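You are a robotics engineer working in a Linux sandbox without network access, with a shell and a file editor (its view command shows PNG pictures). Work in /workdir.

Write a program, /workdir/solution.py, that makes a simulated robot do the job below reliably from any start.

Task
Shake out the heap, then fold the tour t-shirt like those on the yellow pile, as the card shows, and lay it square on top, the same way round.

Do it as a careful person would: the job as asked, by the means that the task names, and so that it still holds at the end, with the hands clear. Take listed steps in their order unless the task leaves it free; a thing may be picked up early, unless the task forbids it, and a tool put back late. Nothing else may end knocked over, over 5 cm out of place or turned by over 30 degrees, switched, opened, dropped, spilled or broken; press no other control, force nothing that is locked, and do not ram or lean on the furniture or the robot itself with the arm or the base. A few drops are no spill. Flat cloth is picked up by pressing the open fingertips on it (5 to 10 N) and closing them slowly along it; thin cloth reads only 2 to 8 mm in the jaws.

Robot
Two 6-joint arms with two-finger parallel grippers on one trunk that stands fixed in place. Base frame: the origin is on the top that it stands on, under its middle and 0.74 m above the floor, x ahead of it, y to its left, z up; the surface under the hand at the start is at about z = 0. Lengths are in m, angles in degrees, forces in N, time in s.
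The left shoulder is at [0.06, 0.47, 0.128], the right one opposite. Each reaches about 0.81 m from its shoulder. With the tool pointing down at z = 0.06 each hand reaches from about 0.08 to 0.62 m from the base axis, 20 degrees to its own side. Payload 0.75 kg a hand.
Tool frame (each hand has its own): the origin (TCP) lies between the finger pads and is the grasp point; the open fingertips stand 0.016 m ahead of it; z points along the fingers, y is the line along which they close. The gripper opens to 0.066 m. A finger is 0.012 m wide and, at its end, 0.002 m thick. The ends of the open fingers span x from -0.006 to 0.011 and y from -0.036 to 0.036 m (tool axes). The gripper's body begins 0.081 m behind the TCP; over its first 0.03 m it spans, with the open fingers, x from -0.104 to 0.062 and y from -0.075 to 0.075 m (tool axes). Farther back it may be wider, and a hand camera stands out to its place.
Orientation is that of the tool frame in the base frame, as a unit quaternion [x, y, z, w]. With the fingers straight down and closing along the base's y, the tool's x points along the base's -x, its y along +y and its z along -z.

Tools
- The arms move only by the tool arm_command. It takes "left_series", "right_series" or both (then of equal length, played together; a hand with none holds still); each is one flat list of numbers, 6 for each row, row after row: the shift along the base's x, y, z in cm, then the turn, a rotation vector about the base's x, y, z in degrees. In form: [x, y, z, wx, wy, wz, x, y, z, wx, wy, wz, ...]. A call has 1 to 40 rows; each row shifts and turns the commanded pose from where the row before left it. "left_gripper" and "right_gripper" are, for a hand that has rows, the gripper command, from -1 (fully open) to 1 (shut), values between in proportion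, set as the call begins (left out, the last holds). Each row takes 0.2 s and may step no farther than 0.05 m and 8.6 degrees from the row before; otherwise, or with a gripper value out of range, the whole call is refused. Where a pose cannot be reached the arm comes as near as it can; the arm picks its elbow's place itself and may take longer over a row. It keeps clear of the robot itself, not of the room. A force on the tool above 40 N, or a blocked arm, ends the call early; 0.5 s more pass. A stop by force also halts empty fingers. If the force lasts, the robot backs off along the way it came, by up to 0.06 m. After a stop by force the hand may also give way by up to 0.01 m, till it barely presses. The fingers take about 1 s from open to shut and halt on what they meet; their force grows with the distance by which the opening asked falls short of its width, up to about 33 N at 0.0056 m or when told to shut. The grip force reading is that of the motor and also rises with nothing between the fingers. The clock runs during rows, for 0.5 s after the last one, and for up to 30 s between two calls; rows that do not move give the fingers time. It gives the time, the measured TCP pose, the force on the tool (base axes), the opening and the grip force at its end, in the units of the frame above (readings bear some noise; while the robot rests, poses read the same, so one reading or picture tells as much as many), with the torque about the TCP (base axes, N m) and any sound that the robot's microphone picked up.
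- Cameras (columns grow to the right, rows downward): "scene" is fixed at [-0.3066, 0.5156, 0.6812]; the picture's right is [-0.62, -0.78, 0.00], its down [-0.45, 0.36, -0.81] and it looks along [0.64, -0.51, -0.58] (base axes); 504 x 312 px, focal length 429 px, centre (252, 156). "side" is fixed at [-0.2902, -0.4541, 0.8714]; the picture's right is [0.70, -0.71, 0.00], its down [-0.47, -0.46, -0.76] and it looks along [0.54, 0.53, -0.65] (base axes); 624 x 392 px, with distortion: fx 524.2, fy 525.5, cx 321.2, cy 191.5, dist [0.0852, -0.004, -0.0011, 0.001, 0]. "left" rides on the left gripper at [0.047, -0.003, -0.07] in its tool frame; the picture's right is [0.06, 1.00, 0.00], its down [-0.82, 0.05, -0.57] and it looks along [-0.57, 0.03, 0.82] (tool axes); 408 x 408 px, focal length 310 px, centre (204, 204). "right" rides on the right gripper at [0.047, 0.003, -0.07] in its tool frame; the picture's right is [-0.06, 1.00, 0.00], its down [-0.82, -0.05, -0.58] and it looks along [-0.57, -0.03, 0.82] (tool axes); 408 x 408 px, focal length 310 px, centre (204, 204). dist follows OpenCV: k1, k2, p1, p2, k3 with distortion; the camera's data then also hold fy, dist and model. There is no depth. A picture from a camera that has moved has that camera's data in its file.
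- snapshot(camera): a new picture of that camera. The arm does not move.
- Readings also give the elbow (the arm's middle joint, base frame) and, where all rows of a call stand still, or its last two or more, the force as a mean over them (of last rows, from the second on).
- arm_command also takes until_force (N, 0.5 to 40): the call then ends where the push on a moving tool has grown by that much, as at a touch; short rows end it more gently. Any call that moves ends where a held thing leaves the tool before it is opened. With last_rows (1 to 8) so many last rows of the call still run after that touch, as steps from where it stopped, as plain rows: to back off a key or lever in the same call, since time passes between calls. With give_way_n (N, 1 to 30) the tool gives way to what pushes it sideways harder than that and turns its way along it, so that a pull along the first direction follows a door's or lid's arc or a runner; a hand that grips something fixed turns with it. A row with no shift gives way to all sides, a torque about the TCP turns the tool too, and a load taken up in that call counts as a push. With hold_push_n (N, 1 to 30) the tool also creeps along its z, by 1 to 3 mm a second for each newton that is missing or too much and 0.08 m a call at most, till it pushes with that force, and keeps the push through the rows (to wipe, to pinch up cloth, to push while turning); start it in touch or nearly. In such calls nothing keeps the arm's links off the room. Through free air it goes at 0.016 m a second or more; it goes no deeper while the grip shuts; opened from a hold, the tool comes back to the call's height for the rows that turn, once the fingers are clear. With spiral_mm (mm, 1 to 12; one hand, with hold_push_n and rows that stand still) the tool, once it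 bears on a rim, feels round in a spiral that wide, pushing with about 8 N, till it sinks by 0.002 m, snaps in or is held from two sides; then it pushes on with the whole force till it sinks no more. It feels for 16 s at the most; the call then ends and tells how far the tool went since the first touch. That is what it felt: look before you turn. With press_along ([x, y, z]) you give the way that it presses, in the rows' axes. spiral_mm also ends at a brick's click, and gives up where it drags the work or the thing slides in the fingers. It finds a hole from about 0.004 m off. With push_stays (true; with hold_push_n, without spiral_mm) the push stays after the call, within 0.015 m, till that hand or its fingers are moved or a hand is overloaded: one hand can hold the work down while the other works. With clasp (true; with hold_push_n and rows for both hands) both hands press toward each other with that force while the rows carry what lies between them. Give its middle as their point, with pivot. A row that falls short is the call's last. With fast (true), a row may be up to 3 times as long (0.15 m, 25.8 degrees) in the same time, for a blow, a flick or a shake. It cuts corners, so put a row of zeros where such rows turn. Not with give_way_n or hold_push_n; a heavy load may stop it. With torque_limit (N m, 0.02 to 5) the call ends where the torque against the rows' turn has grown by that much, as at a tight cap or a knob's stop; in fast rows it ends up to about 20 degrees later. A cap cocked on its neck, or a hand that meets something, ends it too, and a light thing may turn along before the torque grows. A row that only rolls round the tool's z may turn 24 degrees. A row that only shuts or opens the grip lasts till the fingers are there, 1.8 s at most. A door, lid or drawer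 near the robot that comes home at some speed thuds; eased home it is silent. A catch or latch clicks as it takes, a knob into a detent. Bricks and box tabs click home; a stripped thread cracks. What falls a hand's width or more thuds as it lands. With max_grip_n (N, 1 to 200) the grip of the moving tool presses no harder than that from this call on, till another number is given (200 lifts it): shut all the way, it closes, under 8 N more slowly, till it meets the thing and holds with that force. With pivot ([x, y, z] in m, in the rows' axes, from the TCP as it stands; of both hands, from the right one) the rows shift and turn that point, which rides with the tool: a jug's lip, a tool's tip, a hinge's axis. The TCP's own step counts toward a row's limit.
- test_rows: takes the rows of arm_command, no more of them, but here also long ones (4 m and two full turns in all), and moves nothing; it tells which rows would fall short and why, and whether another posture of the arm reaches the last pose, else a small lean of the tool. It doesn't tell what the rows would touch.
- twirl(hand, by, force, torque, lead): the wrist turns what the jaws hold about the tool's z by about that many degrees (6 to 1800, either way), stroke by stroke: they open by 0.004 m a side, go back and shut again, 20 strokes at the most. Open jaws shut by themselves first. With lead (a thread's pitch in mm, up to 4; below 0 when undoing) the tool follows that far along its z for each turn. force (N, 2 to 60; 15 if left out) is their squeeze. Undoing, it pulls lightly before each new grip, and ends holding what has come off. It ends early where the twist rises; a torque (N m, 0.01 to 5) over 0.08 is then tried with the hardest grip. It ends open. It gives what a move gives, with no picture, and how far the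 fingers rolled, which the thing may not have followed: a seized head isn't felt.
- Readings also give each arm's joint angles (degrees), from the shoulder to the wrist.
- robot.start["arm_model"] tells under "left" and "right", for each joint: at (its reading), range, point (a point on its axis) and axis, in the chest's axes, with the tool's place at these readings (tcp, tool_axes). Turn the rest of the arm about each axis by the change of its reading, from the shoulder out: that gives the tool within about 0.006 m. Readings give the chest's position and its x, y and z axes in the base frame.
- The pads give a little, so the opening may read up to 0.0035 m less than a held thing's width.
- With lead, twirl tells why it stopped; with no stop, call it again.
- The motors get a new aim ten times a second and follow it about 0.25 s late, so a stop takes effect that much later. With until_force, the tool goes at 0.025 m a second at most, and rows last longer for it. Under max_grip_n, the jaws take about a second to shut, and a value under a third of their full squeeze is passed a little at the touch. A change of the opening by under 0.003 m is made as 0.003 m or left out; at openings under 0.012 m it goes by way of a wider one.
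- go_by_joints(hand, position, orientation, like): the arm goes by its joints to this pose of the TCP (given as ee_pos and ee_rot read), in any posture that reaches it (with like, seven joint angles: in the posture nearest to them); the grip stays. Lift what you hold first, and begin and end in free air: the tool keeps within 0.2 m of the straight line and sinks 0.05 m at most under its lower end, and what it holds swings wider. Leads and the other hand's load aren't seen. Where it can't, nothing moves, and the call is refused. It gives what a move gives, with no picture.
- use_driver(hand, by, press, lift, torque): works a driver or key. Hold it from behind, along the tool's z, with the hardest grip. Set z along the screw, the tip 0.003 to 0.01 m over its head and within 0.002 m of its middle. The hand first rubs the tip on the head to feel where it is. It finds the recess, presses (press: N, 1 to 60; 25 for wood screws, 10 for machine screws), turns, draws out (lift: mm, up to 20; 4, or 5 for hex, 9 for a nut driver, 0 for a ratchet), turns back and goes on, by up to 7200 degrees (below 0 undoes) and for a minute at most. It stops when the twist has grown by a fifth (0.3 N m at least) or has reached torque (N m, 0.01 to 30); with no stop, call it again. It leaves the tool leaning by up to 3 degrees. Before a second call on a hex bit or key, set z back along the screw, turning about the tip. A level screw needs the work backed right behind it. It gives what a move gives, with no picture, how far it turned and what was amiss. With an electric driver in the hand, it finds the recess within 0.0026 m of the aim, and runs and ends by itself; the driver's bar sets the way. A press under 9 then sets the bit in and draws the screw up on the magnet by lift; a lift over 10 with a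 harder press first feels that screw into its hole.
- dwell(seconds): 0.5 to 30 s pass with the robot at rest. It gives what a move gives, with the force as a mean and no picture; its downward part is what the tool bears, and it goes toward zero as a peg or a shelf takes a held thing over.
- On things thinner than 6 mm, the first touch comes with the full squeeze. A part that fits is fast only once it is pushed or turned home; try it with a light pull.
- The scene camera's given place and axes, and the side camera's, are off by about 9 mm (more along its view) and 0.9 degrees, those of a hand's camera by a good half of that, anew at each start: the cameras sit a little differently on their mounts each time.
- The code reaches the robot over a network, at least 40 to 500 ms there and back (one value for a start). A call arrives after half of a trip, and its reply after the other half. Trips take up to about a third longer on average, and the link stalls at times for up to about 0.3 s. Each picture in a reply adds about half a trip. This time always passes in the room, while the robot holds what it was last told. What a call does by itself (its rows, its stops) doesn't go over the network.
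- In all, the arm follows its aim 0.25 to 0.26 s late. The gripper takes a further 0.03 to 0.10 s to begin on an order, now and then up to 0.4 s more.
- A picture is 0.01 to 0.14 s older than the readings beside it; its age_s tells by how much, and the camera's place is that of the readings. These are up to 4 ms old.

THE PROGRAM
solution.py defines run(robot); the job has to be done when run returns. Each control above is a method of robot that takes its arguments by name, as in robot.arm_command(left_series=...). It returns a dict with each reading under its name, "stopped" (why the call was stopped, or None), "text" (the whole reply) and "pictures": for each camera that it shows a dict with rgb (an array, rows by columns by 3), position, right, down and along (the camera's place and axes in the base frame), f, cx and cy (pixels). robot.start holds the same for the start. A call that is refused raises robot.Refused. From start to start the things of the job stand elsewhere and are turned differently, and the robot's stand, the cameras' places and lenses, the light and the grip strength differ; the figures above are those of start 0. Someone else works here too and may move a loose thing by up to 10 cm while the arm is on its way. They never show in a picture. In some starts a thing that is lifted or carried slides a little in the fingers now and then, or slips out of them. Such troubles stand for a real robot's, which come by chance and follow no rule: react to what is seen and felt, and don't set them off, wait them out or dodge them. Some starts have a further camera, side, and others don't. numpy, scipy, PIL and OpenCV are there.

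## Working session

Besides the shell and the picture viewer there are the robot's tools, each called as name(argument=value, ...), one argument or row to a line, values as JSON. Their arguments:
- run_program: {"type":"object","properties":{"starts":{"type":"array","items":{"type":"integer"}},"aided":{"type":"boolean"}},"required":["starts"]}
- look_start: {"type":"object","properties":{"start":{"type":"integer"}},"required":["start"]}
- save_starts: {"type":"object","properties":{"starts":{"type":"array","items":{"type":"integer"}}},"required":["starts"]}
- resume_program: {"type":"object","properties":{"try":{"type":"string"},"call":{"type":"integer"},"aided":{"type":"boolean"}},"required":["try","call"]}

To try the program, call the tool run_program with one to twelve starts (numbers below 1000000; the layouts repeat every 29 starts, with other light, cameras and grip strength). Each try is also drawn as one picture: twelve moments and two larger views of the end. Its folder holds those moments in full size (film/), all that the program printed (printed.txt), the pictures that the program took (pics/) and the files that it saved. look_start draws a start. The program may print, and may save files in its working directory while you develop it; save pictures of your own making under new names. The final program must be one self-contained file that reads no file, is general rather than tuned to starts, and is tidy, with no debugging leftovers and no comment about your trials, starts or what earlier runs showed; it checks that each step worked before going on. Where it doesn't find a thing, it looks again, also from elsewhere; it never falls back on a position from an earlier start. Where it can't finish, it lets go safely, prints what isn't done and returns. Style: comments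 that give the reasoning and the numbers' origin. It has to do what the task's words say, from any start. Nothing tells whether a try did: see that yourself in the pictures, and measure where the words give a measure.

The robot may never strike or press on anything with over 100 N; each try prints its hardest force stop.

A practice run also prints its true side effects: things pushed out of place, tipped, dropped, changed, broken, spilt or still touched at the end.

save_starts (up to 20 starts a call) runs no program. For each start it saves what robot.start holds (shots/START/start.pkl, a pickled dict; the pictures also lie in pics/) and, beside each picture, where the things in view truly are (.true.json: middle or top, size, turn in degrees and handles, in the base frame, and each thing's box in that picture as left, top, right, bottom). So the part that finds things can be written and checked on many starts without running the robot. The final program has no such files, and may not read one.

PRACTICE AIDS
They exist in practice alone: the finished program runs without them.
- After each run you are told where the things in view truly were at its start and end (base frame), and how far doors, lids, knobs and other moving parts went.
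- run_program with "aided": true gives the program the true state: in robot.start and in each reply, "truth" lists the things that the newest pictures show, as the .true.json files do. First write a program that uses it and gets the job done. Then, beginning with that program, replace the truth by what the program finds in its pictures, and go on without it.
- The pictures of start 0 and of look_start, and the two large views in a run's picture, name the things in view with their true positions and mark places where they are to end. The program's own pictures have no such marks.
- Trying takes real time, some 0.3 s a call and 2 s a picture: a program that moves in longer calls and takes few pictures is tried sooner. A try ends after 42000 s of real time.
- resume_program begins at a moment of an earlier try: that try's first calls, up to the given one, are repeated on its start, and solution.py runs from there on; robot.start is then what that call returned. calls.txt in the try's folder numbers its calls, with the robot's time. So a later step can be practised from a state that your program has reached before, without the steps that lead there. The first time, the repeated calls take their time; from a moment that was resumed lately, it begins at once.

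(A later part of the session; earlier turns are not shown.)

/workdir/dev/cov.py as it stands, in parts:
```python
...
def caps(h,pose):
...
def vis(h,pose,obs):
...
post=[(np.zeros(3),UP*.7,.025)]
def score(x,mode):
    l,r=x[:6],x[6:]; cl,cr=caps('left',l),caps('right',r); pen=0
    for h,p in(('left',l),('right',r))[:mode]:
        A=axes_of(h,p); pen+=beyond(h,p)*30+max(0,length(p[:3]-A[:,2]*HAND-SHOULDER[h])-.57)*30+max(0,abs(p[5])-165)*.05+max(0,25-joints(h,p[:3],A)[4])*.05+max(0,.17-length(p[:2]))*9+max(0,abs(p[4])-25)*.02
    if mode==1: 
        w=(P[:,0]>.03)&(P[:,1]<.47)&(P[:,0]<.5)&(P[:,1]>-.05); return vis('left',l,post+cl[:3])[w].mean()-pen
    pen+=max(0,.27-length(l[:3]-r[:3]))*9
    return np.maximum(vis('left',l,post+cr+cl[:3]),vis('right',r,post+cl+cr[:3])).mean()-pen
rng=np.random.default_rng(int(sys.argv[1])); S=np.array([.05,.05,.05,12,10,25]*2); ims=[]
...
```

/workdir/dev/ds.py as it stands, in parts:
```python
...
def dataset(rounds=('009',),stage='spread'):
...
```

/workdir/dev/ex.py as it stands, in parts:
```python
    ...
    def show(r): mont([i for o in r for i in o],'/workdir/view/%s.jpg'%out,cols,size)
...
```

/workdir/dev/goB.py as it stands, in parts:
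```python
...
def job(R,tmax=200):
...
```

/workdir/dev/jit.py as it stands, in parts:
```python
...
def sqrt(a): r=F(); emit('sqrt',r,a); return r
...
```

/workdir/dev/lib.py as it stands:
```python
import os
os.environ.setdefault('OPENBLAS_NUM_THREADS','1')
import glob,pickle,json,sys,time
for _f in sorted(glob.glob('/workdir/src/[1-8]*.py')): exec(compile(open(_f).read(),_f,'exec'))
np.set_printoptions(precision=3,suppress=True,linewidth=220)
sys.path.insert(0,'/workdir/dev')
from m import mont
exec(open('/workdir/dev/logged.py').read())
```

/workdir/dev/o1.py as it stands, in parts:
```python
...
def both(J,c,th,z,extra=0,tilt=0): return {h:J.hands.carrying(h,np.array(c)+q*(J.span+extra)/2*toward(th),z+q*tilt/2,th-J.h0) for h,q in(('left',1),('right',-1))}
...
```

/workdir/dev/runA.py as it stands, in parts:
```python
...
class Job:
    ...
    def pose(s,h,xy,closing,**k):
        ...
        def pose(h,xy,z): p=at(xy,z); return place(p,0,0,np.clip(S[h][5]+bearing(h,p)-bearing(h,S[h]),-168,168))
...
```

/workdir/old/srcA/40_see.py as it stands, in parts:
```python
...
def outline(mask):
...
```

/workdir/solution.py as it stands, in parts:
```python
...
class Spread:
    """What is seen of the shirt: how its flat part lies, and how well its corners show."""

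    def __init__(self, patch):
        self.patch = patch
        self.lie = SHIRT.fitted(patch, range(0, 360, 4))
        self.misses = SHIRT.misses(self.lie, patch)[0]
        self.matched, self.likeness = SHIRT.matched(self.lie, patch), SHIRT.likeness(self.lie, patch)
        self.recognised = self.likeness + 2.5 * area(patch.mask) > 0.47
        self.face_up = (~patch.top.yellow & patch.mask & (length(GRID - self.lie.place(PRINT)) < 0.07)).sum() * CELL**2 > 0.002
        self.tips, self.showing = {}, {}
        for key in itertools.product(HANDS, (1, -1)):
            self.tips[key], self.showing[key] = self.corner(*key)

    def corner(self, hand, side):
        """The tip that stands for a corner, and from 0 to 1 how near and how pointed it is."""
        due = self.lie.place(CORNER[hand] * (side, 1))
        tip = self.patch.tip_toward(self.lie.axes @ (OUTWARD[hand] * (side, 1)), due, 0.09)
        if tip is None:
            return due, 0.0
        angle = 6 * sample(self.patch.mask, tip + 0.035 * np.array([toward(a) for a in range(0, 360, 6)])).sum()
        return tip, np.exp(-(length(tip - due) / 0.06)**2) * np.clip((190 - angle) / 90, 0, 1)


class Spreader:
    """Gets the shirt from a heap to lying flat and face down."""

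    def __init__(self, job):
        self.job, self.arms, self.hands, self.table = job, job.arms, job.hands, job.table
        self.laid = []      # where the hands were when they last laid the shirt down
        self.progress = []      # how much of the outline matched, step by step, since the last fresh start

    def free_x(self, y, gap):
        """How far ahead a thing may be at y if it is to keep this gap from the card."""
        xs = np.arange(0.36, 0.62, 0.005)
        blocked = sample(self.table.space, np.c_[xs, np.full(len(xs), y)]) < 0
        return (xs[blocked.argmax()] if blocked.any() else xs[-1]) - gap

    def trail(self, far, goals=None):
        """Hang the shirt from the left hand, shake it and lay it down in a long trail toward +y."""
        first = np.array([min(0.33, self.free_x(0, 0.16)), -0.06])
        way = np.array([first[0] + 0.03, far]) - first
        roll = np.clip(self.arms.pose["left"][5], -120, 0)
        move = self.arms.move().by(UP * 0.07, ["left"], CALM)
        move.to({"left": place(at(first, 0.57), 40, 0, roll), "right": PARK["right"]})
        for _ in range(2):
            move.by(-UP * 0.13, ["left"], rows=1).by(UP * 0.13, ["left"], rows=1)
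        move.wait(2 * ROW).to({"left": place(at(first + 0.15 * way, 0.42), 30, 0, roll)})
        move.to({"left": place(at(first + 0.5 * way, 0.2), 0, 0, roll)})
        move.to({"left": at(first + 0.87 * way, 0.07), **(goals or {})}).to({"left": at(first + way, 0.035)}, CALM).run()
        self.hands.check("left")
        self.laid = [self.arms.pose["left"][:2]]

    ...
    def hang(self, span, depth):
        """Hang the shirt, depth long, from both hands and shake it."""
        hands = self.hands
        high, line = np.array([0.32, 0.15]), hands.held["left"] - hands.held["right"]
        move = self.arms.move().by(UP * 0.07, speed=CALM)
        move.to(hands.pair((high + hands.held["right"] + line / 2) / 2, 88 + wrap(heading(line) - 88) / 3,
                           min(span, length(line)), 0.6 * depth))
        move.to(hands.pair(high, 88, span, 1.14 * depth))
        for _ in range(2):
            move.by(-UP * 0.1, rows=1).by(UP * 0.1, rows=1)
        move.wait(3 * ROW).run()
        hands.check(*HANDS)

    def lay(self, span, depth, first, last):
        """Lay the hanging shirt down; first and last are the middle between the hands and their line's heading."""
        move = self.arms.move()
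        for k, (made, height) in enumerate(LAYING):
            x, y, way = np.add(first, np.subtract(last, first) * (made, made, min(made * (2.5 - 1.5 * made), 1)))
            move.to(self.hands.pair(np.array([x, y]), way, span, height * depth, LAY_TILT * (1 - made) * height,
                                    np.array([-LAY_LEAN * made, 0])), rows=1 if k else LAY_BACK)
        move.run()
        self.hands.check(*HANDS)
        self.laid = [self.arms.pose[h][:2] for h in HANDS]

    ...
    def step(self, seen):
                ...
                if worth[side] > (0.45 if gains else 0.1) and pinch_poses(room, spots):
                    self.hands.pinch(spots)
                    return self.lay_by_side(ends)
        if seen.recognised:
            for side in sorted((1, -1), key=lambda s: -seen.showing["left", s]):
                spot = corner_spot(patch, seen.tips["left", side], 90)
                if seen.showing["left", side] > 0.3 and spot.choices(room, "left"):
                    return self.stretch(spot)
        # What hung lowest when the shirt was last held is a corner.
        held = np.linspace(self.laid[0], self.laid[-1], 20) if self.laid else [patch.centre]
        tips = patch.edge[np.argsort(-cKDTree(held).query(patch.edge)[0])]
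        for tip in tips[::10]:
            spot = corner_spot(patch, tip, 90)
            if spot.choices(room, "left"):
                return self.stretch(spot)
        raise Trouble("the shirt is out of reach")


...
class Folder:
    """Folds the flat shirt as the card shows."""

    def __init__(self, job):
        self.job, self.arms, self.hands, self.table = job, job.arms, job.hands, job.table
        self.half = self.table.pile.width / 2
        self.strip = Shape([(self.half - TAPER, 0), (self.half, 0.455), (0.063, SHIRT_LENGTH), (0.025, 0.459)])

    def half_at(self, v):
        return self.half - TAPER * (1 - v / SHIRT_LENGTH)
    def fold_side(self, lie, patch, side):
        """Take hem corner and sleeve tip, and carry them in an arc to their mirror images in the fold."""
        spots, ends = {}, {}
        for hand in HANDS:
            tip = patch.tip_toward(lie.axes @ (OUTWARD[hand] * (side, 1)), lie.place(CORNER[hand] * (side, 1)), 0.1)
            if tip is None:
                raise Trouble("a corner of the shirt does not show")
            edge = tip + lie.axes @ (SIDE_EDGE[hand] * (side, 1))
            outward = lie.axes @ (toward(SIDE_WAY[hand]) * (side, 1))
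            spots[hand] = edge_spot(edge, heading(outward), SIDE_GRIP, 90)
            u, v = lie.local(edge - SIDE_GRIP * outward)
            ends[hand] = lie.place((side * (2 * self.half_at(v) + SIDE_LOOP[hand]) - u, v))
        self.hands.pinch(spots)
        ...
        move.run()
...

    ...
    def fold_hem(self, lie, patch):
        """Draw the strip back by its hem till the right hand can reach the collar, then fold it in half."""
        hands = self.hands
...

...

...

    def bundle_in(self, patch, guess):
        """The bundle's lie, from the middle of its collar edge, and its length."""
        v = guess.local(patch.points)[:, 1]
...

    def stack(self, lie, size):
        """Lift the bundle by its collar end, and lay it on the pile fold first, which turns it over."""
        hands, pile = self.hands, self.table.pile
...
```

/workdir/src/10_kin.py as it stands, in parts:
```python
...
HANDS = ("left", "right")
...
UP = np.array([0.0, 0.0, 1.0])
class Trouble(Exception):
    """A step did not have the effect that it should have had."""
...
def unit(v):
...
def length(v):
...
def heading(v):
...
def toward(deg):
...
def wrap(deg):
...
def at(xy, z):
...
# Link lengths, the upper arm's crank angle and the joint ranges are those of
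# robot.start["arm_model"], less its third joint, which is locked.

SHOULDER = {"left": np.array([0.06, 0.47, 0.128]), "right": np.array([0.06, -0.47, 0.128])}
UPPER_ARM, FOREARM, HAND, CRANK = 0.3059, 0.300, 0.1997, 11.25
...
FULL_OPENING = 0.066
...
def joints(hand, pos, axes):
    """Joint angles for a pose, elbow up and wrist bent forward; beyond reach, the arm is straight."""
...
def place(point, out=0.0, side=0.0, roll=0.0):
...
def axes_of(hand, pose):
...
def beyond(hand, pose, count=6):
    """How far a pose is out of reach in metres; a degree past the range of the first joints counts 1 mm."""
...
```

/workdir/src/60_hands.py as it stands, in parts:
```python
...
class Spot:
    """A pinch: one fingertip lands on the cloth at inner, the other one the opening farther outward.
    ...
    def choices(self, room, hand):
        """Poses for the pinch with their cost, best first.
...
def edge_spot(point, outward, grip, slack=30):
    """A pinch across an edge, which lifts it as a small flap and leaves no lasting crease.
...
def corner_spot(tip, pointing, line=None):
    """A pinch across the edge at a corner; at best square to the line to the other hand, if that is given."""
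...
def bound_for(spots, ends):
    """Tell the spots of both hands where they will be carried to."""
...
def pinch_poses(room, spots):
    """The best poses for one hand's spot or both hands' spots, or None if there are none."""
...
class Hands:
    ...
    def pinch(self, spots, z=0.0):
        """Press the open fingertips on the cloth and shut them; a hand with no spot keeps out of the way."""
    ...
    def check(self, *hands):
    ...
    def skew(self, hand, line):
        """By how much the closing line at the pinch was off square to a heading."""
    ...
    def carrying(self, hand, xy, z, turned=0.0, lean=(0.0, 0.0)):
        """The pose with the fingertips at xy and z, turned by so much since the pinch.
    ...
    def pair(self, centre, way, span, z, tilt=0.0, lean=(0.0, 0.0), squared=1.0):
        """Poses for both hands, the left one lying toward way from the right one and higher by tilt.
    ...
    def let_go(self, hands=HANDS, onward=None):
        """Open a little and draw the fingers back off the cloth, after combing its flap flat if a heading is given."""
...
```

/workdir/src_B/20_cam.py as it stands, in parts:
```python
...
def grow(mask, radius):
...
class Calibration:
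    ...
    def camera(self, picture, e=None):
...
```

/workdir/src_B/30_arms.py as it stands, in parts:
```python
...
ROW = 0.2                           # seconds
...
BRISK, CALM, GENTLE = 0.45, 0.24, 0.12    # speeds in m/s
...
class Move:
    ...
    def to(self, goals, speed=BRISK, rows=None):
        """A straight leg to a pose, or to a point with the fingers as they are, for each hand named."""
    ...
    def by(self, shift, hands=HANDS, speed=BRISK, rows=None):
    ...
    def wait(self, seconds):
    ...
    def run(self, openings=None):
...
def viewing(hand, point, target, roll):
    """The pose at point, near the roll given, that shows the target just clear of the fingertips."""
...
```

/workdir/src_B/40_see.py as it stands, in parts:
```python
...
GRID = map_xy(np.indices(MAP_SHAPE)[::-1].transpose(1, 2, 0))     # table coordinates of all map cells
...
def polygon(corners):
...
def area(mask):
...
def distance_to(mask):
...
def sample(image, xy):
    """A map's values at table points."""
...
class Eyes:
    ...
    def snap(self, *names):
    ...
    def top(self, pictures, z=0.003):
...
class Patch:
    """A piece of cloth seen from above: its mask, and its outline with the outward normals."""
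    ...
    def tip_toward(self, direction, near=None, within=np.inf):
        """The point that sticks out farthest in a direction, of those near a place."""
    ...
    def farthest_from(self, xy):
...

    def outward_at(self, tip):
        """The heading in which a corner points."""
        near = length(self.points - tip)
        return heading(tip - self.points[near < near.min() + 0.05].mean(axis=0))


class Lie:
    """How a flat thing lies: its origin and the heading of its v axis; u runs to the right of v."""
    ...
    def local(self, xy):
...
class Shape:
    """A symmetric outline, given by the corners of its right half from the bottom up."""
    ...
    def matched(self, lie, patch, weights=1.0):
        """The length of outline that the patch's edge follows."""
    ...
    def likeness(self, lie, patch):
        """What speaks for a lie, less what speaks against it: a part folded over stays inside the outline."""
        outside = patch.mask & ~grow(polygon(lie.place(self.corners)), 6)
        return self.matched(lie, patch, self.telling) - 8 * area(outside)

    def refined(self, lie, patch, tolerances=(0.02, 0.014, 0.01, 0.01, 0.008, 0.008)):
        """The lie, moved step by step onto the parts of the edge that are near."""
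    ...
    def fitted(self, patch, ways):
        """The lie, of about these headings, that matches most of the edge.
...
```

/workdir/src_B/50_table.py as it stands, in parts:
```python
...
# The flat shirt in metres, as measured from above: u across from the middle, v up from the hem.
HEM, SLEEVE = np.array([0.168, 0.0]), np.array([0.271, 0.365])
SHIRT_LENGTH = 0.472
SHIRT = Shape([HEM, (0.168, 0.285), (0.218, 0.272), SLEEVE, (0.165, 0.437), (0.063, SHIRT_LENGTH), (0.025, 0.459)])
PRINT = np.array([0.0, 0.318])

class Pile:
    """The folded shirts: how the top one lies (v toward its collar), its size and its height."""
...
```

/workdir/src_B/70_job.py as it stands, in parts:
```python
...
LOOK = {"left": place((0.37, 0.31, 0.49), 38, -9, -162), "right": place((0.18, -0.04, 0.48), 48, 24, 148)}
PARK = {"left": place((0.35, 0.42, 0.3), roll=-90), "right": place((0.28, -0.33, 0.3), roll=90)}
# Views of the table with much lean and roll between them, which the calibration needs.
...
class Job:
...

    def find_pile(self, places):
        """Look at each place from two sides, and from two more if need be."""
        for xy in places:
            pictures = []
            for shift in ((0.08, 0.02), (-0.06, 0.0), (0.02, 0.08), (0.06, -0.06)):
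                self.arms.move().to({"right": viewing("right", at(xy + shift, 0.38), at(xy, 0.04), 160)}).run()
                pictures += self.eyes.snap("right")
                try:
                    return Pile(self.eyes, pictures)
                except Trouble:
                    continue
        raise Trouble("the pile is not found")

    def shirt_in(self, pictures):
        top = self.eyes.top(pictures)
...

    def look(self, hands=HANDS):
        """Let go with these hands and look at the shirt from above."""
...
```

View /workdir/view/a.jpg

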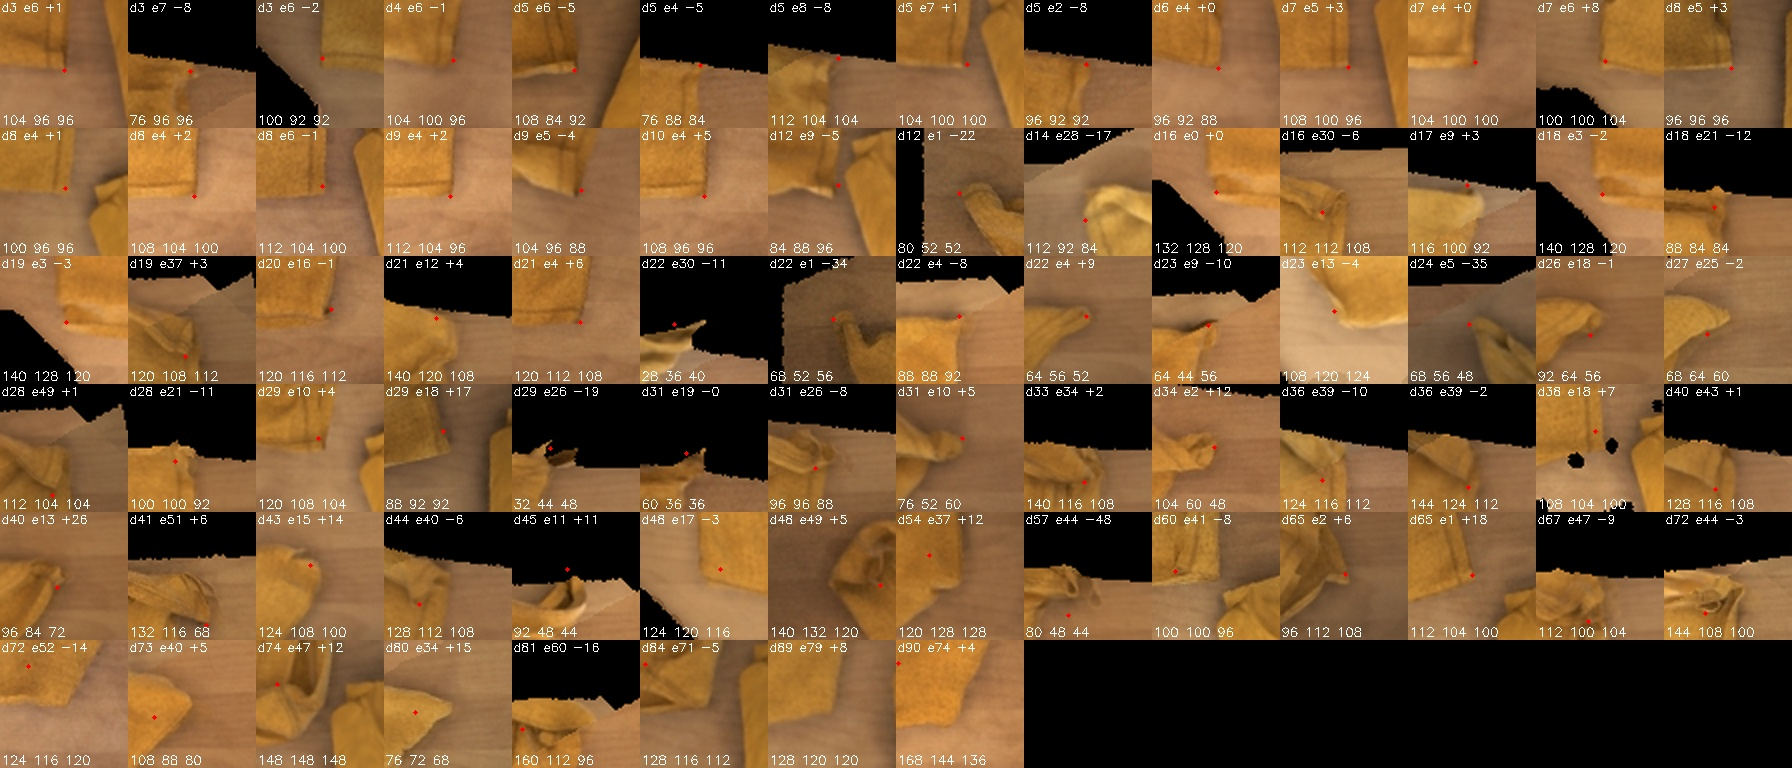

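```bash
cd /workdir; python3 - <<'E'
p='/workdir/src/40_see.py'; s=open(p).read()
s=s.replace('''        outside = patch.mask & ~grow(polygon(lie.place(self.corners)), 6)
        return self.matched(lie, patch, self.telling) - 8 * area(outside)
''','''        outside = self.overhang(lie, patch)
        return self.matched(lie, patch, self.telling) - 15 * area(outside > 0.012) - 1.5 * outside.max()

    def overhang(self, lie, patch):
        """For each cell of the patch, how far it lies outside the shape."""
        return distance_to(polygon(lie.place(self.corners)))[patch.mask]
''')
s=s.replace('''    def outward_at(self, tip):
        """The heading in which a corner points."""
        near = length(self.points - tip)
        return heading(tip - self.points[near < near.min() + 0.05].mean(axis=0))
''','''    def nearest_to(self, xy):
        return self.outline[np.argmin(length(self.outline - xy))]

    def outward_at(self, tip):
        """The heading in which a corner points."""
        near = length(self.points - tip)
        return heading(tip - self.points[near < near.min() + 0.05].mean(axis=0))

    def squareness(self, tip):
        """1 for a square corner, less for a bunched or a blunt one; its rounded tip makes 90 degrees look like 98."""
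        ring = np.array([toward(a) for a in range(0, 360, 4)])
        angles = np.array([4 * sample(self.mask, tip + r * ring).sum() for r in (0.025, 0.05)])
        return (np.minimum(angles, 98) / np.maximum(angles, 98)).min()
''')
open(p,'w').write(s)
p='/workdir/src/10_kin.py'; s=open(p).read()
s=s.replace('''# robot.start["arm_model"], less its third joint, which is locked.
''','''# robot.start["arm_model"], less its third joint, which is locked. The elbow
# alone has less room than given there: it folds to 153 degrees.
''')
open(p,'w').write(s)
p='/workdir/src/50_table.py'; s=open(p).read()
s=s.replace('''HEM, SLEEVE = np.array([0.168, 0.0]), np.array([0.271, 0.365])
SHIRT_LENGTH = 0.472
SHIRT = Shape([HEM, (0.168, 0.285), (0.218, 0.272), SLEEVE, (0.165, 0.437), (0.063, SHIRT_LENGTH), (0.025, 0.459)])
''','''HEM, SLEEVE, SEAM = np.array([0.168, 0.0]), np.array([0.271, 0.365]), np.array([0.165, 0.437])
SHIRT_LENGTH = 0.472
COLLAR = [(0.063, SHIRT_LENGTH), (0.025, 0.459)]
SHIRT = Shape([HEM, (0.168, 0.285), (0.218, 0.272), SLEEVE, SEAM, *COLLAR])
''')
open(p,'w').write(s)
E
cat > src/72_spread.py <<'E'
# --------------------------------------------------------------- spreading

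# Of each side of the shirt, the right hand takes the hem corner and the left hand the sleeve tip.
CORNER = {"right": HEM, "left": SLEEVE}
OUTWARD = {"right": toward(-45), "left": toward(13)}
# Laying down by two hands, row by row: the share of the way that is made, and the height as a share
# of the hanging length. The hands come straight down till the cloth's lower end lies on the table,
# and then go forward about as fast as they sink, so that it is neither dragged nor piled up.
LAYING = np.array([[0, 1.21], [0, 1.11], [0, 1.01], [0, 0.91], [0.08, 0.835], [0.17, 0.76], [0.25, 0.68], [0.33, 0.61],
                   [0.42, 0.53], [0.5, 0.455], [0.58, 0.395], [0.67, 0.335], [0.75, 0.27], [0.83, 0.21], [0.92, 0.15],
                   [1, 0.09], [1, 0.025]])
LAY_FIRST, LAY_TILT, LAY_LEAN, LAY_TURN = (0.04, 0.13, 104), 0.03, 0, 1.5
SIDE_PULL = 0.02
# From here the left hand's camera sees the shirt while the right hand still holds it.
ONE_EYE = [place((0.37, 0.31, 0.49), 38, -9, -162)]


class Spread:
    """What is seen of the shirt: how its flat part lies, and how well its corners show."""

    def __init__(self, patch, ways=range(0, 360, 4)):
        self.patch = patch
        self.lie = SHIRT.fitted(patch, ways)
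        self.misses = SHIRT.misses(self.lie, patch)[0]
        self.matched = SHIRT.matched(self.lie, patch)
        # A heap comes to 0.4 at most by this count, a shirt that lies half open to 0.55 at least.
        self.recognised = SHIRT.likeness(self.lie, patch) + 2.5 * area(patch.mask) > 0.5
        inked = ~patch.top.yellow & patch.mask & (length(GRID - self.lie.place(PRINT)) < 0.07)
        self.face_up = area(inked) > 0.002      # the disc covers 0.005 square metres
        self.tips, self.showing = {}, {}
        for key in itertools.product(HANDS, (1, -1)):
            self.tips[key], self.showing[key] = self.corner(*key)

    def corner(self, hand, side):
        """The tip that stands for a corner, and from 0 to 1 how near its place and how square it is."""
        due = self.lie.place(CORNER[hand] * (side, 1))
        tip = self.patch.tip_toward(self.lie.axes @ (OUTWARD[hand] * (side, 1)), due, 0.09)
        if tip is None:
            return due, 0.0
        return tip, np.exp(-(length(tip - due) / 0.06)**2) * self.patch.squareness(tip)

    def miss_near(self, uv, within):
        """How far the cloth's edge is from the pattern's, on average round a place of the pattern."""
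        return self.misses[length(SHIRT.points - uv) < within].mean()

    def flat(self):
        """Collar and hem lie straight, as they will show or be pinched; the corners can still be drawn out."""
        return (area(self.patch.mask) > 0.9 * cv2.contourArea(SHIRT.corners.astype(np.float32))
                and self.miss_near((0, SHIRT_LENGTH), 0.13) < 0.009 and self.miss_near((0, 0), 0.1) < 0.014
                and min(self.showing.values()) > 0.35)

    def spot(self, hand, side, line=None):
        tip = self.tips[hand, side]
        return corner_spot(tip, self.patch.outward_at(tip), line)

    def seam_spot(self, side):
        """A spot on the shoulder seam, from which the opposite hem corner is by far the farthest point."""
        edge = self.patch.nearest_to(self.lie.place(SEAM * (side, 1)))
        return corner_spot(edge, self.patch.outward_at(edge))


class Spreader:
    """Gets the shirt from a heap to lying flat and face down."""

    def __init__(self, job):
        self.job, self.arms, self.hands, self.table = job, job.arms, job.hands, job.table
        self.laid = []      # where the hands were when they last laid the shirt down
        self.progress = []      # how much of the outline matched, step by step, since the last fresh start

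    def free_x(self, y, gap):
        """How far ahead a thing may be at y if it is to keep this gap from the card."""
        xs = np.arange(0.36, 0.62, 0.005)
        blocked = sample(self.table.space, np.c_[xs, np.full(len(xs), y)]) < 0
        return (xs[blocked.argmax()] if blocked.any() else xs[-1]) - gap

    def trail(self, far, goals=None):
        """Hang the shirt from the left hand, shake it and lay it down in a long trail toward +y."""
        first = np.array([min(0.33, self.free_x(0, 0.16)), -0.06])
        way = np.array([first[0] + 0.03, far]) - first
        roll = np.clip(self.arms.pose["left"][5], -120, 0)
        move = self.arms.move().by(UP * 0.07, ["left"], CALM)
        move.to({"left": place(at(first, 0.57), 40, 0, roll), "right": PARK["right"]})
        for _ in range(2):
            move.by(-UP * 0.13, ["left"], rows=1).by(UP * 0.13, ["left"], rows=1)
        move.wait(2 * ROW).to({"left": place(at(first + 0.15 * way, 0.42), 30, 0, roll)})
        move.to({"left": place(at(first + 0.5 * way, 0.2), 0, 0, roll)})
        move.to({"left": at(first + 0.87 * way, 0.07), **(goals or {})}).to({"left": at(first + way, 0.035)}, CALM).run()
        self.hands.check("left")
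        self.laid = [self.arms.pose["left"][:2]]

    def shake_out(self, xy, height):
        """Take the heap in the middle with wide open fingers, and shake it."""
        self.hands.pinch({"left": Spot(xy - (FULL_OPENING / 2, 0), 0, FULL_OPENING, range(-30, 31, 15))}, height)
        self.trail(0.44)

    def hang(self, span, depth, squared):
        """Hang the shirt, depth long, from both hands and shake it."""
        hands = self.hands
        high, line = np.array([0.32, 0.15]), hands.held["left"] - hands.held["right"]
        move = self.arms.move().by(UP * 0.07, speed=CALM)
        move.to(hands.pair((high + hands.held["right"] + line / 2) / 2, 88 + wrap(heading(line) - 88) / 3,
                           min(span, length(line)), 0.6 * depth, squared=squared))
        move.to(hands.pair(high, 88, span, 1.14 * depth, squared=squared))
        for _ in range(2):
            move.by(-UP * 0.1, rows=1).by(UP * 0.1, rows=1)
        move.wait(3 * ROW).run()
        hands.check(*HANDS)

    def lay(self, span, depth, first, last, squared):
        """Lay the hanging shirt down; first and last are the middle between the hands and their line's heading."""
        move = self.arms.move()
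        for k, (made, height) in enumerate(LAYING):
            turned = min(made * (1 + LAY_TURN * (1 - made)), 1)
            x, y, way = np.add(first, np.subtract(last, first) * (made, made, turned))
            move.to(self.hands.pair(np.array([x, y]), way, span, height * depth, LAY_TILT * min(height, 1) * squared,
                                    np.array([-LAY_LEAN * made, 0]), squared), rows=1 if k else 5)
        move.run()
        self.hands.check(*HANDS)
        self.laid = [self.arms.pose[h][:2] for h in HANDS]

    def stretch(self, spot):
        """Hang the shirt from one spot, and take the corner that hung lowest with the right hand."""
        self.hands.pinch({"left": spot})
        self.trail(0.52, {"right": viewing("right", np.array([0.32, -0.14, 0.28]), np.array([0.33, 0.03, 0]), -35)})
        cone = self.job.shirt_in(self.job.eyes.snap("right"))
        tip = cone.farthest_from(self.arms.pose["left"][:2])
        self.hands.pinch({"right": corner_spot(tip, cone.outward_at(tip))})
        self.lay_by_diagonal()

    def lay_by_diagonal(self):
        """Laid down from a diagonal, the shirt shows the sleeve that is on the side of the held hem corner."""
        held = self.hands.held
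        span = min(length(held["left"] - held["right"]) + 0.015, length(SLEEVE + HEM * (1, -1)) - 2 * CORNER_GRIP)
        last = np.array([min(0.42, self.free_x(-0.05, 0.085)), -0.05]) + span / 2 * toward(82)
        self.hang(span, 0.33, 0)
        self.lay(span, 0.33, (0.16, 0.14, 78), (*last, 82), 0)
        self.progress = []
        # If it is the right hand that has the hem corner, it keeps it, and the left takes that sleeve.
        seen = Spread(self.job.look_past_right_hand())
        for side in (1, -1):
            spot = self.side_spots(seen, side)["left"]
            near = length(seen.lie.place(HEM * (side, 1)) - self.arms.pose["right"][:2]) < 0.09
            if seen.recognised and near and seen.showing["left", side] > 0.2 and spot.choices(self.arms.room, "left"):
                self.progress.append(seen.matched)
                self.hands.pinch({"left": spot})
                return self.lay_by_side()

    def side_ends(self):
        """Where the fingertips are when the shirt has been laid out by its far side."""
        return {h: self.table.layout.place(CORNER[h] - CORNER_GRIP * OUTWARD[h]) for h in HANDS}

    def side_spots(self, seen, side):
        line = heading(seen.tips["left", side] - seen.tips["right", side])
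        return bound_for({h: seen.spot(h, side, line) for h in HANDS}, self.side_ends())

    def lay_by_side(self):
        ends, held = self.side_ends(), self.hands.held
        line = ends["left"] - ends["right"]
        span = min(length(held["left"] - held["right"]) + SIDE_PULL, length(line) + 0.006)
        self.hang(span, SLEEVE[0] + HEM[0], 1)
        self.lay(span, SLEEVE[0] + HEM[0], LAY_FIRST, (*(ends["right"] + line / 2), heading(line)), 1)
        self.hands.let_go(onward=-15)

    def by_a_side(self, seen):
        """Lay the shirt out again by the side whose corners show best, if one does."""
        gains = [seen.matched - m for m in self.progress]
        if len(gains) > 3 and gains[-4] < 0.1:
            return False
        # The side that is held ends as side 1, so the shirt turns over when it is held by side -1.
        # That is wanted when the print is up, and worth a try when the last step gained nothing.
        wanted = -1 if seen.face_up or (gains and abs(gains[-1]) < 0.1 and not self.turned) else 1
        worth = {s: seen.showing["right", s] * np.sqrt(seen.showing["left", s]) for s in (1, -1)}
        for side in sorted(worth, key=lambda s: -worth[s] * (1.5 if s == wanted else 1)):
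            spots = self.side_spots(seen, side)
            if worth[side] > 0.3 and pinch_poses(self.arms.room, spots):
                self.progress.append(seen.matched)
                self.turned = side < 0
                self.hands.pinch(spots)
                self.lay_by_side()
                return True
        return False

    def by_a_diagonal(self, seen):
        """Take a clean hem corner and the opposite sleeve."""
        for side in sorted((1, -1), key=lambda s: -seen.showing["right", s]):
            spots = {"right": seen.spot("right", side), "left": seen.spot("left", -side)}
            if (seen.showing["right", side] > 0.65 and seen.showing["left", -side] > 0.3
                    and pinch_poses(self.arms.room, spots)):
                self.hands.pinch(spots)
                self.lay_by_diagonal()
                return True
        return False

    def by_a_shoulder(self, seen):
        misses = {s: seen.miss_near(SEAM * (s, 1), 0.05) for s in (1, -1)}
        for side in sorted(misses, key=misses.get):
            spot = seen.seam_spot(side)
            if misses[side] < 0.022 and spot.choices(self.arms.room, "left"):
                self.stretch(spot)
                return True
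        return False

    def by_a_tip(self, patch):
        """What hung lowest when the shirt was last held is a corner."""
        held = np.linspace(self.laid[0], self.laid[-1], 20) if self.laid else [patch.centre]
        for tip in patch.edge[np.argsort(-cKDTree(held).query(patch.edge)[0])][::10]:
            spot = corner_spot(tip, patch.outward_at(tip))
            if spot.choices(self.arms.room, "left"):
                return self.stretch(spot)
        raise Trouble("the shirt is out of reach")

    def step(self, seen):
        """One step toward flat, by the shortest way that what is seen allows."""
        if not (seen.recognised and (self.by_a_side(seen) or self.by_a_diagonal(seen) or self.by_a_shoulder(seen))):
            self.by_a_tip(seen.patch)
E
sed -i 's/        self.progress = \[\]      # how much of the outline matched, step by step, since the last fresh start/&\n        self.turned = False/' src/72_spread.py
cd dev; cat > t5.py <<'E'
from ds import *
import multiprocessing as mp
D=dataset(tuple(sys.argv[1:]))
def one(d):
    s=Spread(Patch(d['mask'],d['T']))
    return '%d/%.0f o%.2f A%.2f m%.2f col %.0f hem %.0f seam %.0f %.0f R %.2f %.2f L %.2f %.2f %s %s'%(d['n'],d['t'],d['tr']['lies_open'],area(d['mask'])/cv2.contourArea(SHIRT.corners.astype(np.float32)),s.matched,s.miss_near((0,.472),.13)*1e3,s.miss_near((0,0),.1)*1e3,*(s.miss_near(SEAM*(k,1),.05)*1e3 for k in(1,-1)),*(s.showing[h,k] for h in('right','left') for k in(1,-1)),'^'*s.face_up,'FLAT'*int(s.flat())) if s.recognised else None
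with mp.Pool(2) as p: print('\n'.join(x for x in p.map(one,D) if x))
E
sed -i "s/'^'\*s.face_up/'^'*int(s.face_up)/" t5.py; python3 t5.py 009
```

```text
0/73 o0.67 A0.69 m0.61 col 7 hem 105 seam 23 3 R 0.51 0.00 L 0.46 0.91  
0/133 o0.87 A0.91 m0.77 col 10 hem 2 seam 28 2 R 0.69 0.96 L 0.33 0.27  
0/157 o0.92 A0.96 m0.83 col 7 hem 2 seam 18 2 R 0.68 0.65 L 0.74 0.90  FLAT
1/107 o0.64 A0.66 m0.64 col 8 hem 122 seam 3 4 R 0.00 0.47 L 0.72 0.92 ^ 
1/128 o0.70 A0.72 m0.28 col 5 hem 60 seam 13 20 R 0.18 0.00 L 0.45 0.06  
1/165 o0.67 A0.69 m0.61 col 8 hem 90 seam 6 3 R 0.00 0.47 L 0.59 0.94  
1/191 o0.86 A0.90 m0.85 col 7 hem 2 seam 5 29 R 0.75 0.93 L 0.48 0.00 ^ 
1/218 o0.92 A0.96 m0.83 col 5 hem 12 seam 13 2 R 0.78 0.34 L 0.86 0.98 ^ 
2/78 o0.54 A0.54 m0.48 col 5 hem 55 seam 45 3 R 0.00 0.28 L 0.00 0.79  
2/103 o0.94 A0.98 m1.09 col 4 hem 2 seam 5 2 R 0.71 0.96 L 0.51 0.80 ^ FLAT
2/128 o0.91 A0.95 m0.88 col 4 hem 7 seam 3 6 R 0.73 0.71 L 0.52 0.98  FLAT
3/103 o0.76 A0.78 m0.54 col 6 hem 78 seam 16 3 R 0.25 0.00 L 0.81 0.49 ^ 
3/134 o0.80 A0.83 m0.72 col 5 hem 69 seam 11 2 R 0.50 0.00 L 0.68 0.90 ^ 
3/156 o0.88 A0.92 m0.76 col 5 hem 41 seam 14 3 R 0.78 0.06 L 0.59 0.90 ^ 
3/194 o0.64 A0.66 m0.59 col 8 hem 135 seam 2 7 R 0.00 0.18 L 0.61 0.82 ^ 
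3/219 o0.68 A0.71 m0.32 col 10 hem 83 seam 4 21 R 0.16 0.00 L 0.76 0.00  
5/116 o0.66 A0.67 m0.56 col 55 hem 2 seam 13 171 R 0.69 0.81 L 0.79 0.00  
5/153 o0.70 A0.72 m0.71 col 6 hem 94 seam 4 4 R 0.00 0.50 L 0.87 0.94  
5/178 o0.77 A0.79 m0.40 col 7 hem 27 seam 11 21 R 0.21 0.35 L 0.71 0.00 ^ 
5/218 o0.58 A0.59 m0.53 col 5 hem 165 seam 4 4 R 0.00 0.12 L 0.25 0.84  
6/101 o0.74 A0.77 m0.40 col 6 hem 70 seam 5 20 R 0.28 0.00 L 0.41 0.00 ^ 
6/122 o0.94 A0.98 m0.98 col 5 hem 4 seam 13 4 R 0.90 0.90 L 0.58 0.98 ^ FLAT
6/199 o0.88 A0.93 m0.88 col 5 hem 2 seam 4 22 R 0.81 0.98 L 0.43 0.00 ^ 
6/227 o0.94 A0.99 m1.02 col 5 hem 3 seam 13 2 R 0.85 0.89 L 0.55 0.93 ^ FLAT
8/81 o0.74 A0.76 m0.75 col 6 hem 99 seam 12 2 R 0.42 0.00 L 0.62 0.83  
8/135 o0.84 A0.89 m0.75 col 6 hem 2 seam 19 20 R 0.55 0.92 L 0.38 0.00  
8/193 o0.69 A0.72 m0.31 col 5 hem 89 seam 2 31 R 0.36 0.00 L 0.41 0.00 ^ 
8/215 o0.90 A0.93 m0.89 col 5 hem 27 seam 4 2 R 0.81 0.19 L 0.50 0.94 ^ 
11/72 o0.67 A0.70 m0.62 col 129 hem 4 seam 117 94 R 0.97 0.94 L 0.15 0.27  
11/97 o0.70 A0.72 m0.68 col 120 hem 2 seam 107 81 R 0.90 0.94 L 0.23 0.60  
11/121 o0.78 A0.81 m0.60 col 64 hem 4 seam 57 30 R 0.51 0.93 L 0.55 0.24  
11/148 o0.77 A0.81 m0.73 col 51 hem 1 seam 63 14 R 0.47 0.88 L 0.12 0.97 ^ 
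11/172 o0.85 A0.89 m0.71 col 6 hem 2 seam 13 8 R 0.50 0.82 L 0.78 0.07  
11/211 o0.70 A0.72 m0.64 col 5 hem 82 seam 7 3 R 0.00 0.47 L 0.92 0.90  
18/90 o0.47 A0.48 m0.38 col 15 hem 49 seam 5 104 R 0.06 0.00 L 0.89 0.00 ^ 
18/134 o0.66 A0.68 m0.46 col 123 hem 8 seam 107 81 R 0.73 0.44 L 0.21 0.65  
18/166 o0.65 A0.67 m0.34 col 9 hem 63 seam 11 4 R 0.00 0.00 L 0.51 0.10  
18/202 o0.63 A0.66 m0.55 col 152 hem 2 seam 118 123 R 0.72 0.93 L 0.29 0.15  
21/76 o0.61 A0.63 m0.50 col 9 hem 99 seam 39 3 R 0.46 0.00 L 0.09 0.64  
21/135 o0.86 A0.90 m0.60 col 6 hem 26 seam 4 4 R 0.44 0.28 L 0.79 0.89  
21/159 o0.93 A0.98 m0.98 col 5 hem 5 seam 10 7 R 0.79 0.66 L 0.90 0.93  FLAT
23/112 o0.70 A0.72 m0.58 col 127 hem 3 seam 103 93 R 0.89 0.65 L 0.26 0.40  
23/123 o0.70 A0.72 m0.58 col 127 hem 3 seam 103 92 R 0.88 0.62 L 0.27 0.45  
23/133 o0.70 A0.72 m0.58 col 127 hem 3 seam 104 92 R 0.89 0.62 L 0.26 0.47  
23/168 o0.66 A0.68 m0.46 col 12 hem 84 seam 28 2 R 0.38 0.00 L 0.54 0.55  
23/201 o0.61 A0.62 m0.62 col 5 hem 114 seam 6 2 R 0.00 0.36 L 0.31 0.90 ^ 
28/67 o0.65 A0.67 m0.65 col 7 hem 101 seam 5 2 R 0.00 0.51 L 0.53 0.80  
28/88 o0.74 A0.78 m0.35 col 11 hem 38 seam 2 61 R 0.52 0.11 L 0.69 0.00 ^ 
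28/108 o0.82 A0.85 m0.60 col 5 hem 38 seam 8 2 R 0.25 0.15 L 0.74 0.86 ^ 
28/146 o0.66 A0.69 m0.75 col 8 hem 124 seam 3 5 R 0.00 0.46 L 0.85 0.83  
28/174 o0.73 A0.78 m0.37 col 8 hem 66 seam 4 16 R 0.22 0.09 L 0.23 0.00 ^ 
```

```bash
cd /workdir; python3 - <<'E'
p='/workdir/src/72_spread.py'; s=open(p).read()
s=s.replace('''    def __init__(self, patch, ways=range(0, 360, 4)):
        self.patch = patch
        self.lie = SHIRT.fitted(patch, ways)
''','''    def __init__(self, patch, guess=None):
        self.patch = patch
        self.lie = SHIRT.refined(guess, patch) if guess else SHIRT.fitted(patch, range(0, 360, 4))
''')
s=s.replace('''# From here the left hand's camera sees the shirt while the right hand still holds it.
ONE_EYE = [place((0.37, 0.31, 0.49), 38, -9, -162)]
''','')
s=s.replace('''        self.trail(0.44)

''','''        self.trail(0.44)

    def take_back(self, height):
        """Lift a badly laid shirt off the pile by the part that lies nearest to the left arm."""
        pile = self.table.pile
        spots = [Spot(pile.lie.place((u, 0.06)), heading(pile.lie.axes[:, 1]), 0.045, range(-90, 91, 15))
                 for u in (-0.05, 0, 0.05)]
        spot = min(spots, key=lambda s: length(s.inner - SHOULDER["left"][:2]))
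        self.hands.pinch({"left": spot}, height)
        self.arms.move().by(UP * 0.3, ["left"], CALM).run()
        self.trail(0.44)

''')
open(p,'w').write(s)
p='/workdir/src/70_job.py'; s=open(p).read()
s=s[:s.index('    def look(self, hands=HANDS):')]+'''    def look(self):
        """Let go and look at the shirt from above."""
        self.hands.let_go()
        self.arms.move().to(LOOK).run({h: FULL_OPENING for h in HANDS})
        return self.shirt_in(self.eyes.snap(*HANDS))

    def look_past_right_hand(self):
        """Let go with the left hand only, and look at the shirt with its camera."""
        self.hands.let_go(["left"])
        pictures = []
        for pose in LEFT_LOOKS:
            self.arms.move().to({"left": pose}).run({"left": FULL_OPENING})
            pictures += self.eyes.snap("left")
        return self.shirt_in(pictures + self.eyes.snap(*self.eyes.fixed))

    def views_of(self, xy):
        """Pictures of a place on the pile by the right hand's camera, from one side after the other."""
        for shift in ((0.08, 0.02), (-0.06, 0.0), (0.02, 0.08), (0.06, -0.06)):
            pose = viewing("right", at(xy + shift, 0.38), at(xy, 0.04), 160)
            self.arms.move().to({"right": pose}).run({"right": FULL_OPENING})
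            yield self.eyes.snap("right")[0]
'''
a=s.index('    def find_pile(self, places):'); b=s.index('    def shirt_in')
s=s[:a]+'''    def find_pile(self, places):
        """Look at each place from two sides, and from two more if need be."""
        for xy in places:
            pictures = []
            for picture in self.views_of(xy):
                pictures.append(picture)
                try:
                    return Pile(self.eyes, pictures)
                except Trouble:
                    continue
        raise Trouble("the pile is not found")

'''+s[b:]
s=s.replace('''PARK = {''','''LEFT_LOOKS = [place((0.37, 0.31, 0.49), 38, -9, -162)]
PARK = {''')
open(p,'w').write(s)
E
cat > src/74_fold.py <<'E'
# ----------------------------------------------------------------- folding

TAPER = 0.020       # each side is folded in this much more at the hem, where a narrow flap would spring back
SIDE_LOOP = {"right": -0.005, "left": 0.01}   # cloth that a fold's rounding takes up
HEM_SHORT = 0.018   # the hem is to end this far below the collar, so that it can't show
HEM_GRIP = 0.024
COLLAR_Y = 0.11     # the right hand can pinch the bundle upright up to here
DRAG_HEIGHT, DRAG_LOSS = 0.2, 0.074     # dragged from so high, the sagging strip spans so much less than its length
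FOLD_LEAN, HEM_LEAN, STACK_LEAN = 45, 45, 45
BUNDLE_BITE, BUNDLE_U, STACK_COMB = 0.022, 0.062, False


class Folder:
    """Folds the flat shirt as the card shows."""

    def __init__(self, job):
        self.job, self.arms, self.hands, self.table = job, job.arms, job.hands, job.table
        self.half = self.table.pile.width / 2
        self.strip = Shape([(self.half - TAPER, 0), (self.half, 0.455), *COLLAR])

    def half_at(self, v):
        return self.half - TAPER * (1 - v / 0.455)

    def fold_side(self, seen, side):
        """Take hem corner and sleeve tip, draw them out, and carry them in an arc to their mirror images in the fold."""
        hands, lie = self.hands, seen.lie
        if min(seen.showing[h, side] for h in HANDS) < 0.2:
            raise Trouble("a corner of the shirt does not show")
        hands.pinch({h: seen.spot(h, side, lie.way) for h in HANDS})
        first, ways, normal = {}, {}, unit((0.455, -TAPER))
        for hand in HANDS:
            # The tip that is seen lies 5 mm inside the pattern's, as the cloth's corners are rounded.
            due = CORNER[hand] - 0.005 * OUTWARD[hand]
            first[hand] = hands.held[hand] + lie.place(due * (side, 1)) - seen.tips[hand, side]
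            inner = due - CORNER_GRIP * OUTWARD[hand]
            mirrored = inner - normal * (2 * (inner - (self.half_at(0), 0)) @ normal - SIDE_LOOP[hand])
            ways[hand] = lie.place(mirrored * (side, 1)) - first[hand]
        move = self.arms.move()
        for angle in np.linspace(0, np.pi, 10):
            made = (1 - np.cos(angle)) / 2
            move.to({h: hands.carrying(h, first[h] + made * way, 0.012 + 0.36 * length(way) * np.sin(angle),
                                       -2 * made * hands.skew(h, lie.way), -unit(way) * FOLD_LEAN * made)
                     for h, way in ways.items()}, rows=1 if angle else 2)
        move.run()
        hands.check(*HANDS)
        hands.let_go(onward=lie.way + 90 * side)

    def side_misses(self, lie, patch, side):
        """How far a folded side lies outside its line, at five places along it."""
        u, v = lie.local(patch.points).T
        return np.array([np.max(side * u[abs(v - at_v) < 0.04], initial=0) - self.half_at(at_v + 0.02)
                         for at_v in np.arange(0.05, 0.45, 0.09)])

    def fold_sides(self, seen):
        """The near side goes first: drawing it out takes up what slack the laying has left."""
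        for side in SIDES:
            self.fold_side(seen, side)
            seen = Spread(self.job.look(), seen.lie)
            misses = self.side_misses(seen.lie, seen.patch, side)
            if misses.max() > 0.025 or misses.min() < -0.025:
                raise Trouble("a side is not folded along its line")
        return self.strip.refined(seen.lie, seen.patch), seen.patch

    def collar_goal(self, lie):
        """Where along the strip the collar is to be drawn: toward the right arm, as far as the pile allows."""
        v = SHIRT_LENGTH - (lie.place((0, SHIRT_LENGTH))[1] - COLLAR_Y) / lie.axes[1, 1]
        across = np.linspace(-self.half, self.half, 9)
        while v < SHIRT_LENGTH / 2 and sample(self.table.space, lie.place(
                np.c_[across, np.full(9, v - self.table.pile.length - 0.012)])).min() < 0:
            v += 0.005
        return v

    def fold_hem(self, lie, patch):
        """Draw the strip back by its hem till the right hand can reach the collar, then fold it in half."""
        hands = self.hands
        u, v = lie.local(patch.points).T
        spots = {}
        for hand, side in zip(HANDS, (-1, 1)):
            across = side * ((side * u[v < 0.05]).max() - 0.028)
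            end = v[abs(u - across) < 0.01].min()
            spots[hand] = edge_spot(lie.place((across, end)), lie.way + 180, HEM_GRIP)
        hands.pinch(spots)
        inner = lie.local([spots[h].inner for h in HANDS])
        middle, span = inner[:, 0].mean(), length(inner[0] - inner[1])
        top = self.collar_goal(lie)
        back, last = top - (SHIRT_LENGTH - HEM_GRIP) + DRAG_LOSS, top - HEM_SHORT - HEM_GRIP
        fold = top - SHIRT_LENGTH / 2

        def pair(v, z, lean=0.0):
            return hands.pair(lie.place((middle, v)), lie.way + 90, span, z, lean=-lean * lie.axes[:, 1])

        move = self.arms.move().to(pair(0.01, 0.06), CALM).to(pair(0.3 * back, 0.85 * DRAG_HEIGHT), CALM)
        move.to(pair(back, DRAG_HEIGHT), CALM).run()
        hands.check(*HANDS)
        self.dragged()
        move = self.arms.move().to(pair(fold, 0.19), CALM)
        for angle in np.linspace(0, np.pi / 2, 8)[1:]:
            move.to(pair(fold + (last - fold) * np.sin(angle)**1.3, 0.018 + 0.172 * np.cos(angle)**1.3,
                         HEM_LEAN * np.sin(angle)), rows=1)
        move.run()
        hands.check(*HANDS)
        hands.let_go(onward=lie.way)
        return Lie(lie.place((0, top)), lie.way)

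    def dragged(self):
        pass

    def bundle_in(self, patch, guess):
        """The bundle's lie, from the middle of its collar edge, and its length."""
        v = guess.local(patch.points)[:, 1]
        top, bottom = np.percentile(v, (99.7, 0.5))
        shape = Shape([(self.half - TAPER / 2, bottom - top), (self.half, -0.017), (0.063, 0), (0.025, -0.013)])
        return shape.fitted(patch, [guess.way + a for a in range(-12, 13, 4)]), top - bottom

    def stack(self, lie, size):
        """Lift the bundle by its collar end, and lay it on the pile fold first, which turns it over."""
        hands, pile = self.hands, self.table.pile
        # The longer the bundle is, the farther the hem lies from the collar; the pinch has to take both.
        grip = np.clip(2 * (size - 0.233) + BUNDLE_BITE, 0.035, 0.056)
        spots = {h: edge_spot(lie.place((side * BUNDLE_U, 0)), lie.way, grip, 45) for h, side in zip(HANDS, (1, -1))}
        hanging, span = size - grip, 2 * BUNDLE_U
        first, last = -size / 2 - 0.015, size / 2 - grip
        hands.pinch(bound_for(spots, {h: pile.lie.place((side * BUNDLE_U, last)) for h, side in zip(HANDS, (-1, 1))}))

        def over_pile(v, z, lean):
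            return hands.pair(pile.lie.place((0, v)), pile.lie.way + 90, span, pile.height + z,
                              lean=-lean * pile.lie.axes[:, 1])

        move = self.arms.move()
        for v, z in ((0.0, 0.05), (-0.35, 0.7 * hanging), (-0.7, hanging + 0.09)):
            move.to(hands.pair(lie.place((0, v * hanging - grip / 2)), lie.way - 90, span, z), CALM)
        move.to(over_pile(0.08, hanging + 0.06, 0), CALM).run()
        hands.check(*HANDS)
        self.dragged()
        move = self.arms.move().to(over_pile(first, hanging + 0.03, STACK_LEAN), CALM)
        move.to(over_pile(first, hanging - 0.012, STACK_LEAN), rows=1)
        for made in np.linspace(0, 1, 9)[1:]:
            move.to(over_pile(first + made * (last - first), 0.022 + (hanging - 0.034) * (1 - made)**0.9, STACK_LEAN),
                    rows=1)
        move.run()
        hands.check(*HANDS)
        hands.let_go(onward=pile.lie.way if STACK_COMB else None)


SIDES = (-1, 1)
E
cd dev; cat > cov2.py <<'E'
# one left view that covers the diagonal state while the right hand holds
from rl import *
src=open('cov.py').read(); exec(src[src.index('G=[e'):src.index('def score')])
P=np.stack(np.meshgrid(np.arange(.05,.52,.015),np.arange(-.06,.5,.015)),-1).reshape(-1,2); P=P[(length(P-[.06,.47])>.12)&(P[:,0]>.3-1.6*(P[:,1]+.06))]; P=np.c_[P,P[:,0]*0]
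cr=caps('right',place((.42,-.05,.03)))
def score(l):
    A=axes_of('left',l); pen=beyond('left',l)*30+max(0,length(l[:3]-A[:,2]*HAND-SHOULDER['left'])-.57)*30+max(0,abs(l[5])-165)*.05+max(0,25-joints('left',l[:3],A)[4])*.05+max(0,abs(l[4])-25)*.02
    v=vis('left',l,post+cr+caps('left',l)[:3]); return v.mean()-pen,(v>0).mean()
print(score(LOOK['left'])); rng=np.random.default_rng(0); S=np.array([.05,.05,.05,12,10,25])
for r in(-160,-130,-90,-40,0,40,160):
    x=np.r_[.33,.25,.5,35,0,r]; s=score(x)
    for i in range(1200):
        y=x+S*rng.normal(size=6)*(rng.random(6)<.5)*rng.choice([1,.3]); t=score(y)
        if t>s: x,s=y,t
    print(np.round(s,3),x)
E
python3 cov2.py
```

```text
(np.float64(0.6630470878601765), np.float64(0.7656702025072324))
[0.818 0.959] [   0.217    0.241    0.543   45.238  -14.296 -157.261]
[0.822 0.962] [   0.246    0.267    0.543   43.491  -23.447 -149.371]
[0.825 0.972] [   0.217    0.261    0.551   46.074  -17.588 -153.474]
[0.785 0.907] [  0.281   0.264   0.467  21.817  12.549 142.126]
[0.695 0.851] [ 0.24   0.334  0.355 -9.457  9.031 25.556]
[0.789 0.914] [  0.247   0.249   0.473  20.801  18.727 135.502]
[0.793 0.933] [  0.265   0.32    0.493  27.179   3.976 149.747][ WARN:0@0.312] global loadsave.cpp:1063 imwrite_ Unsupported depth image for selected encoder is fallbacked to CV_8U.
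```

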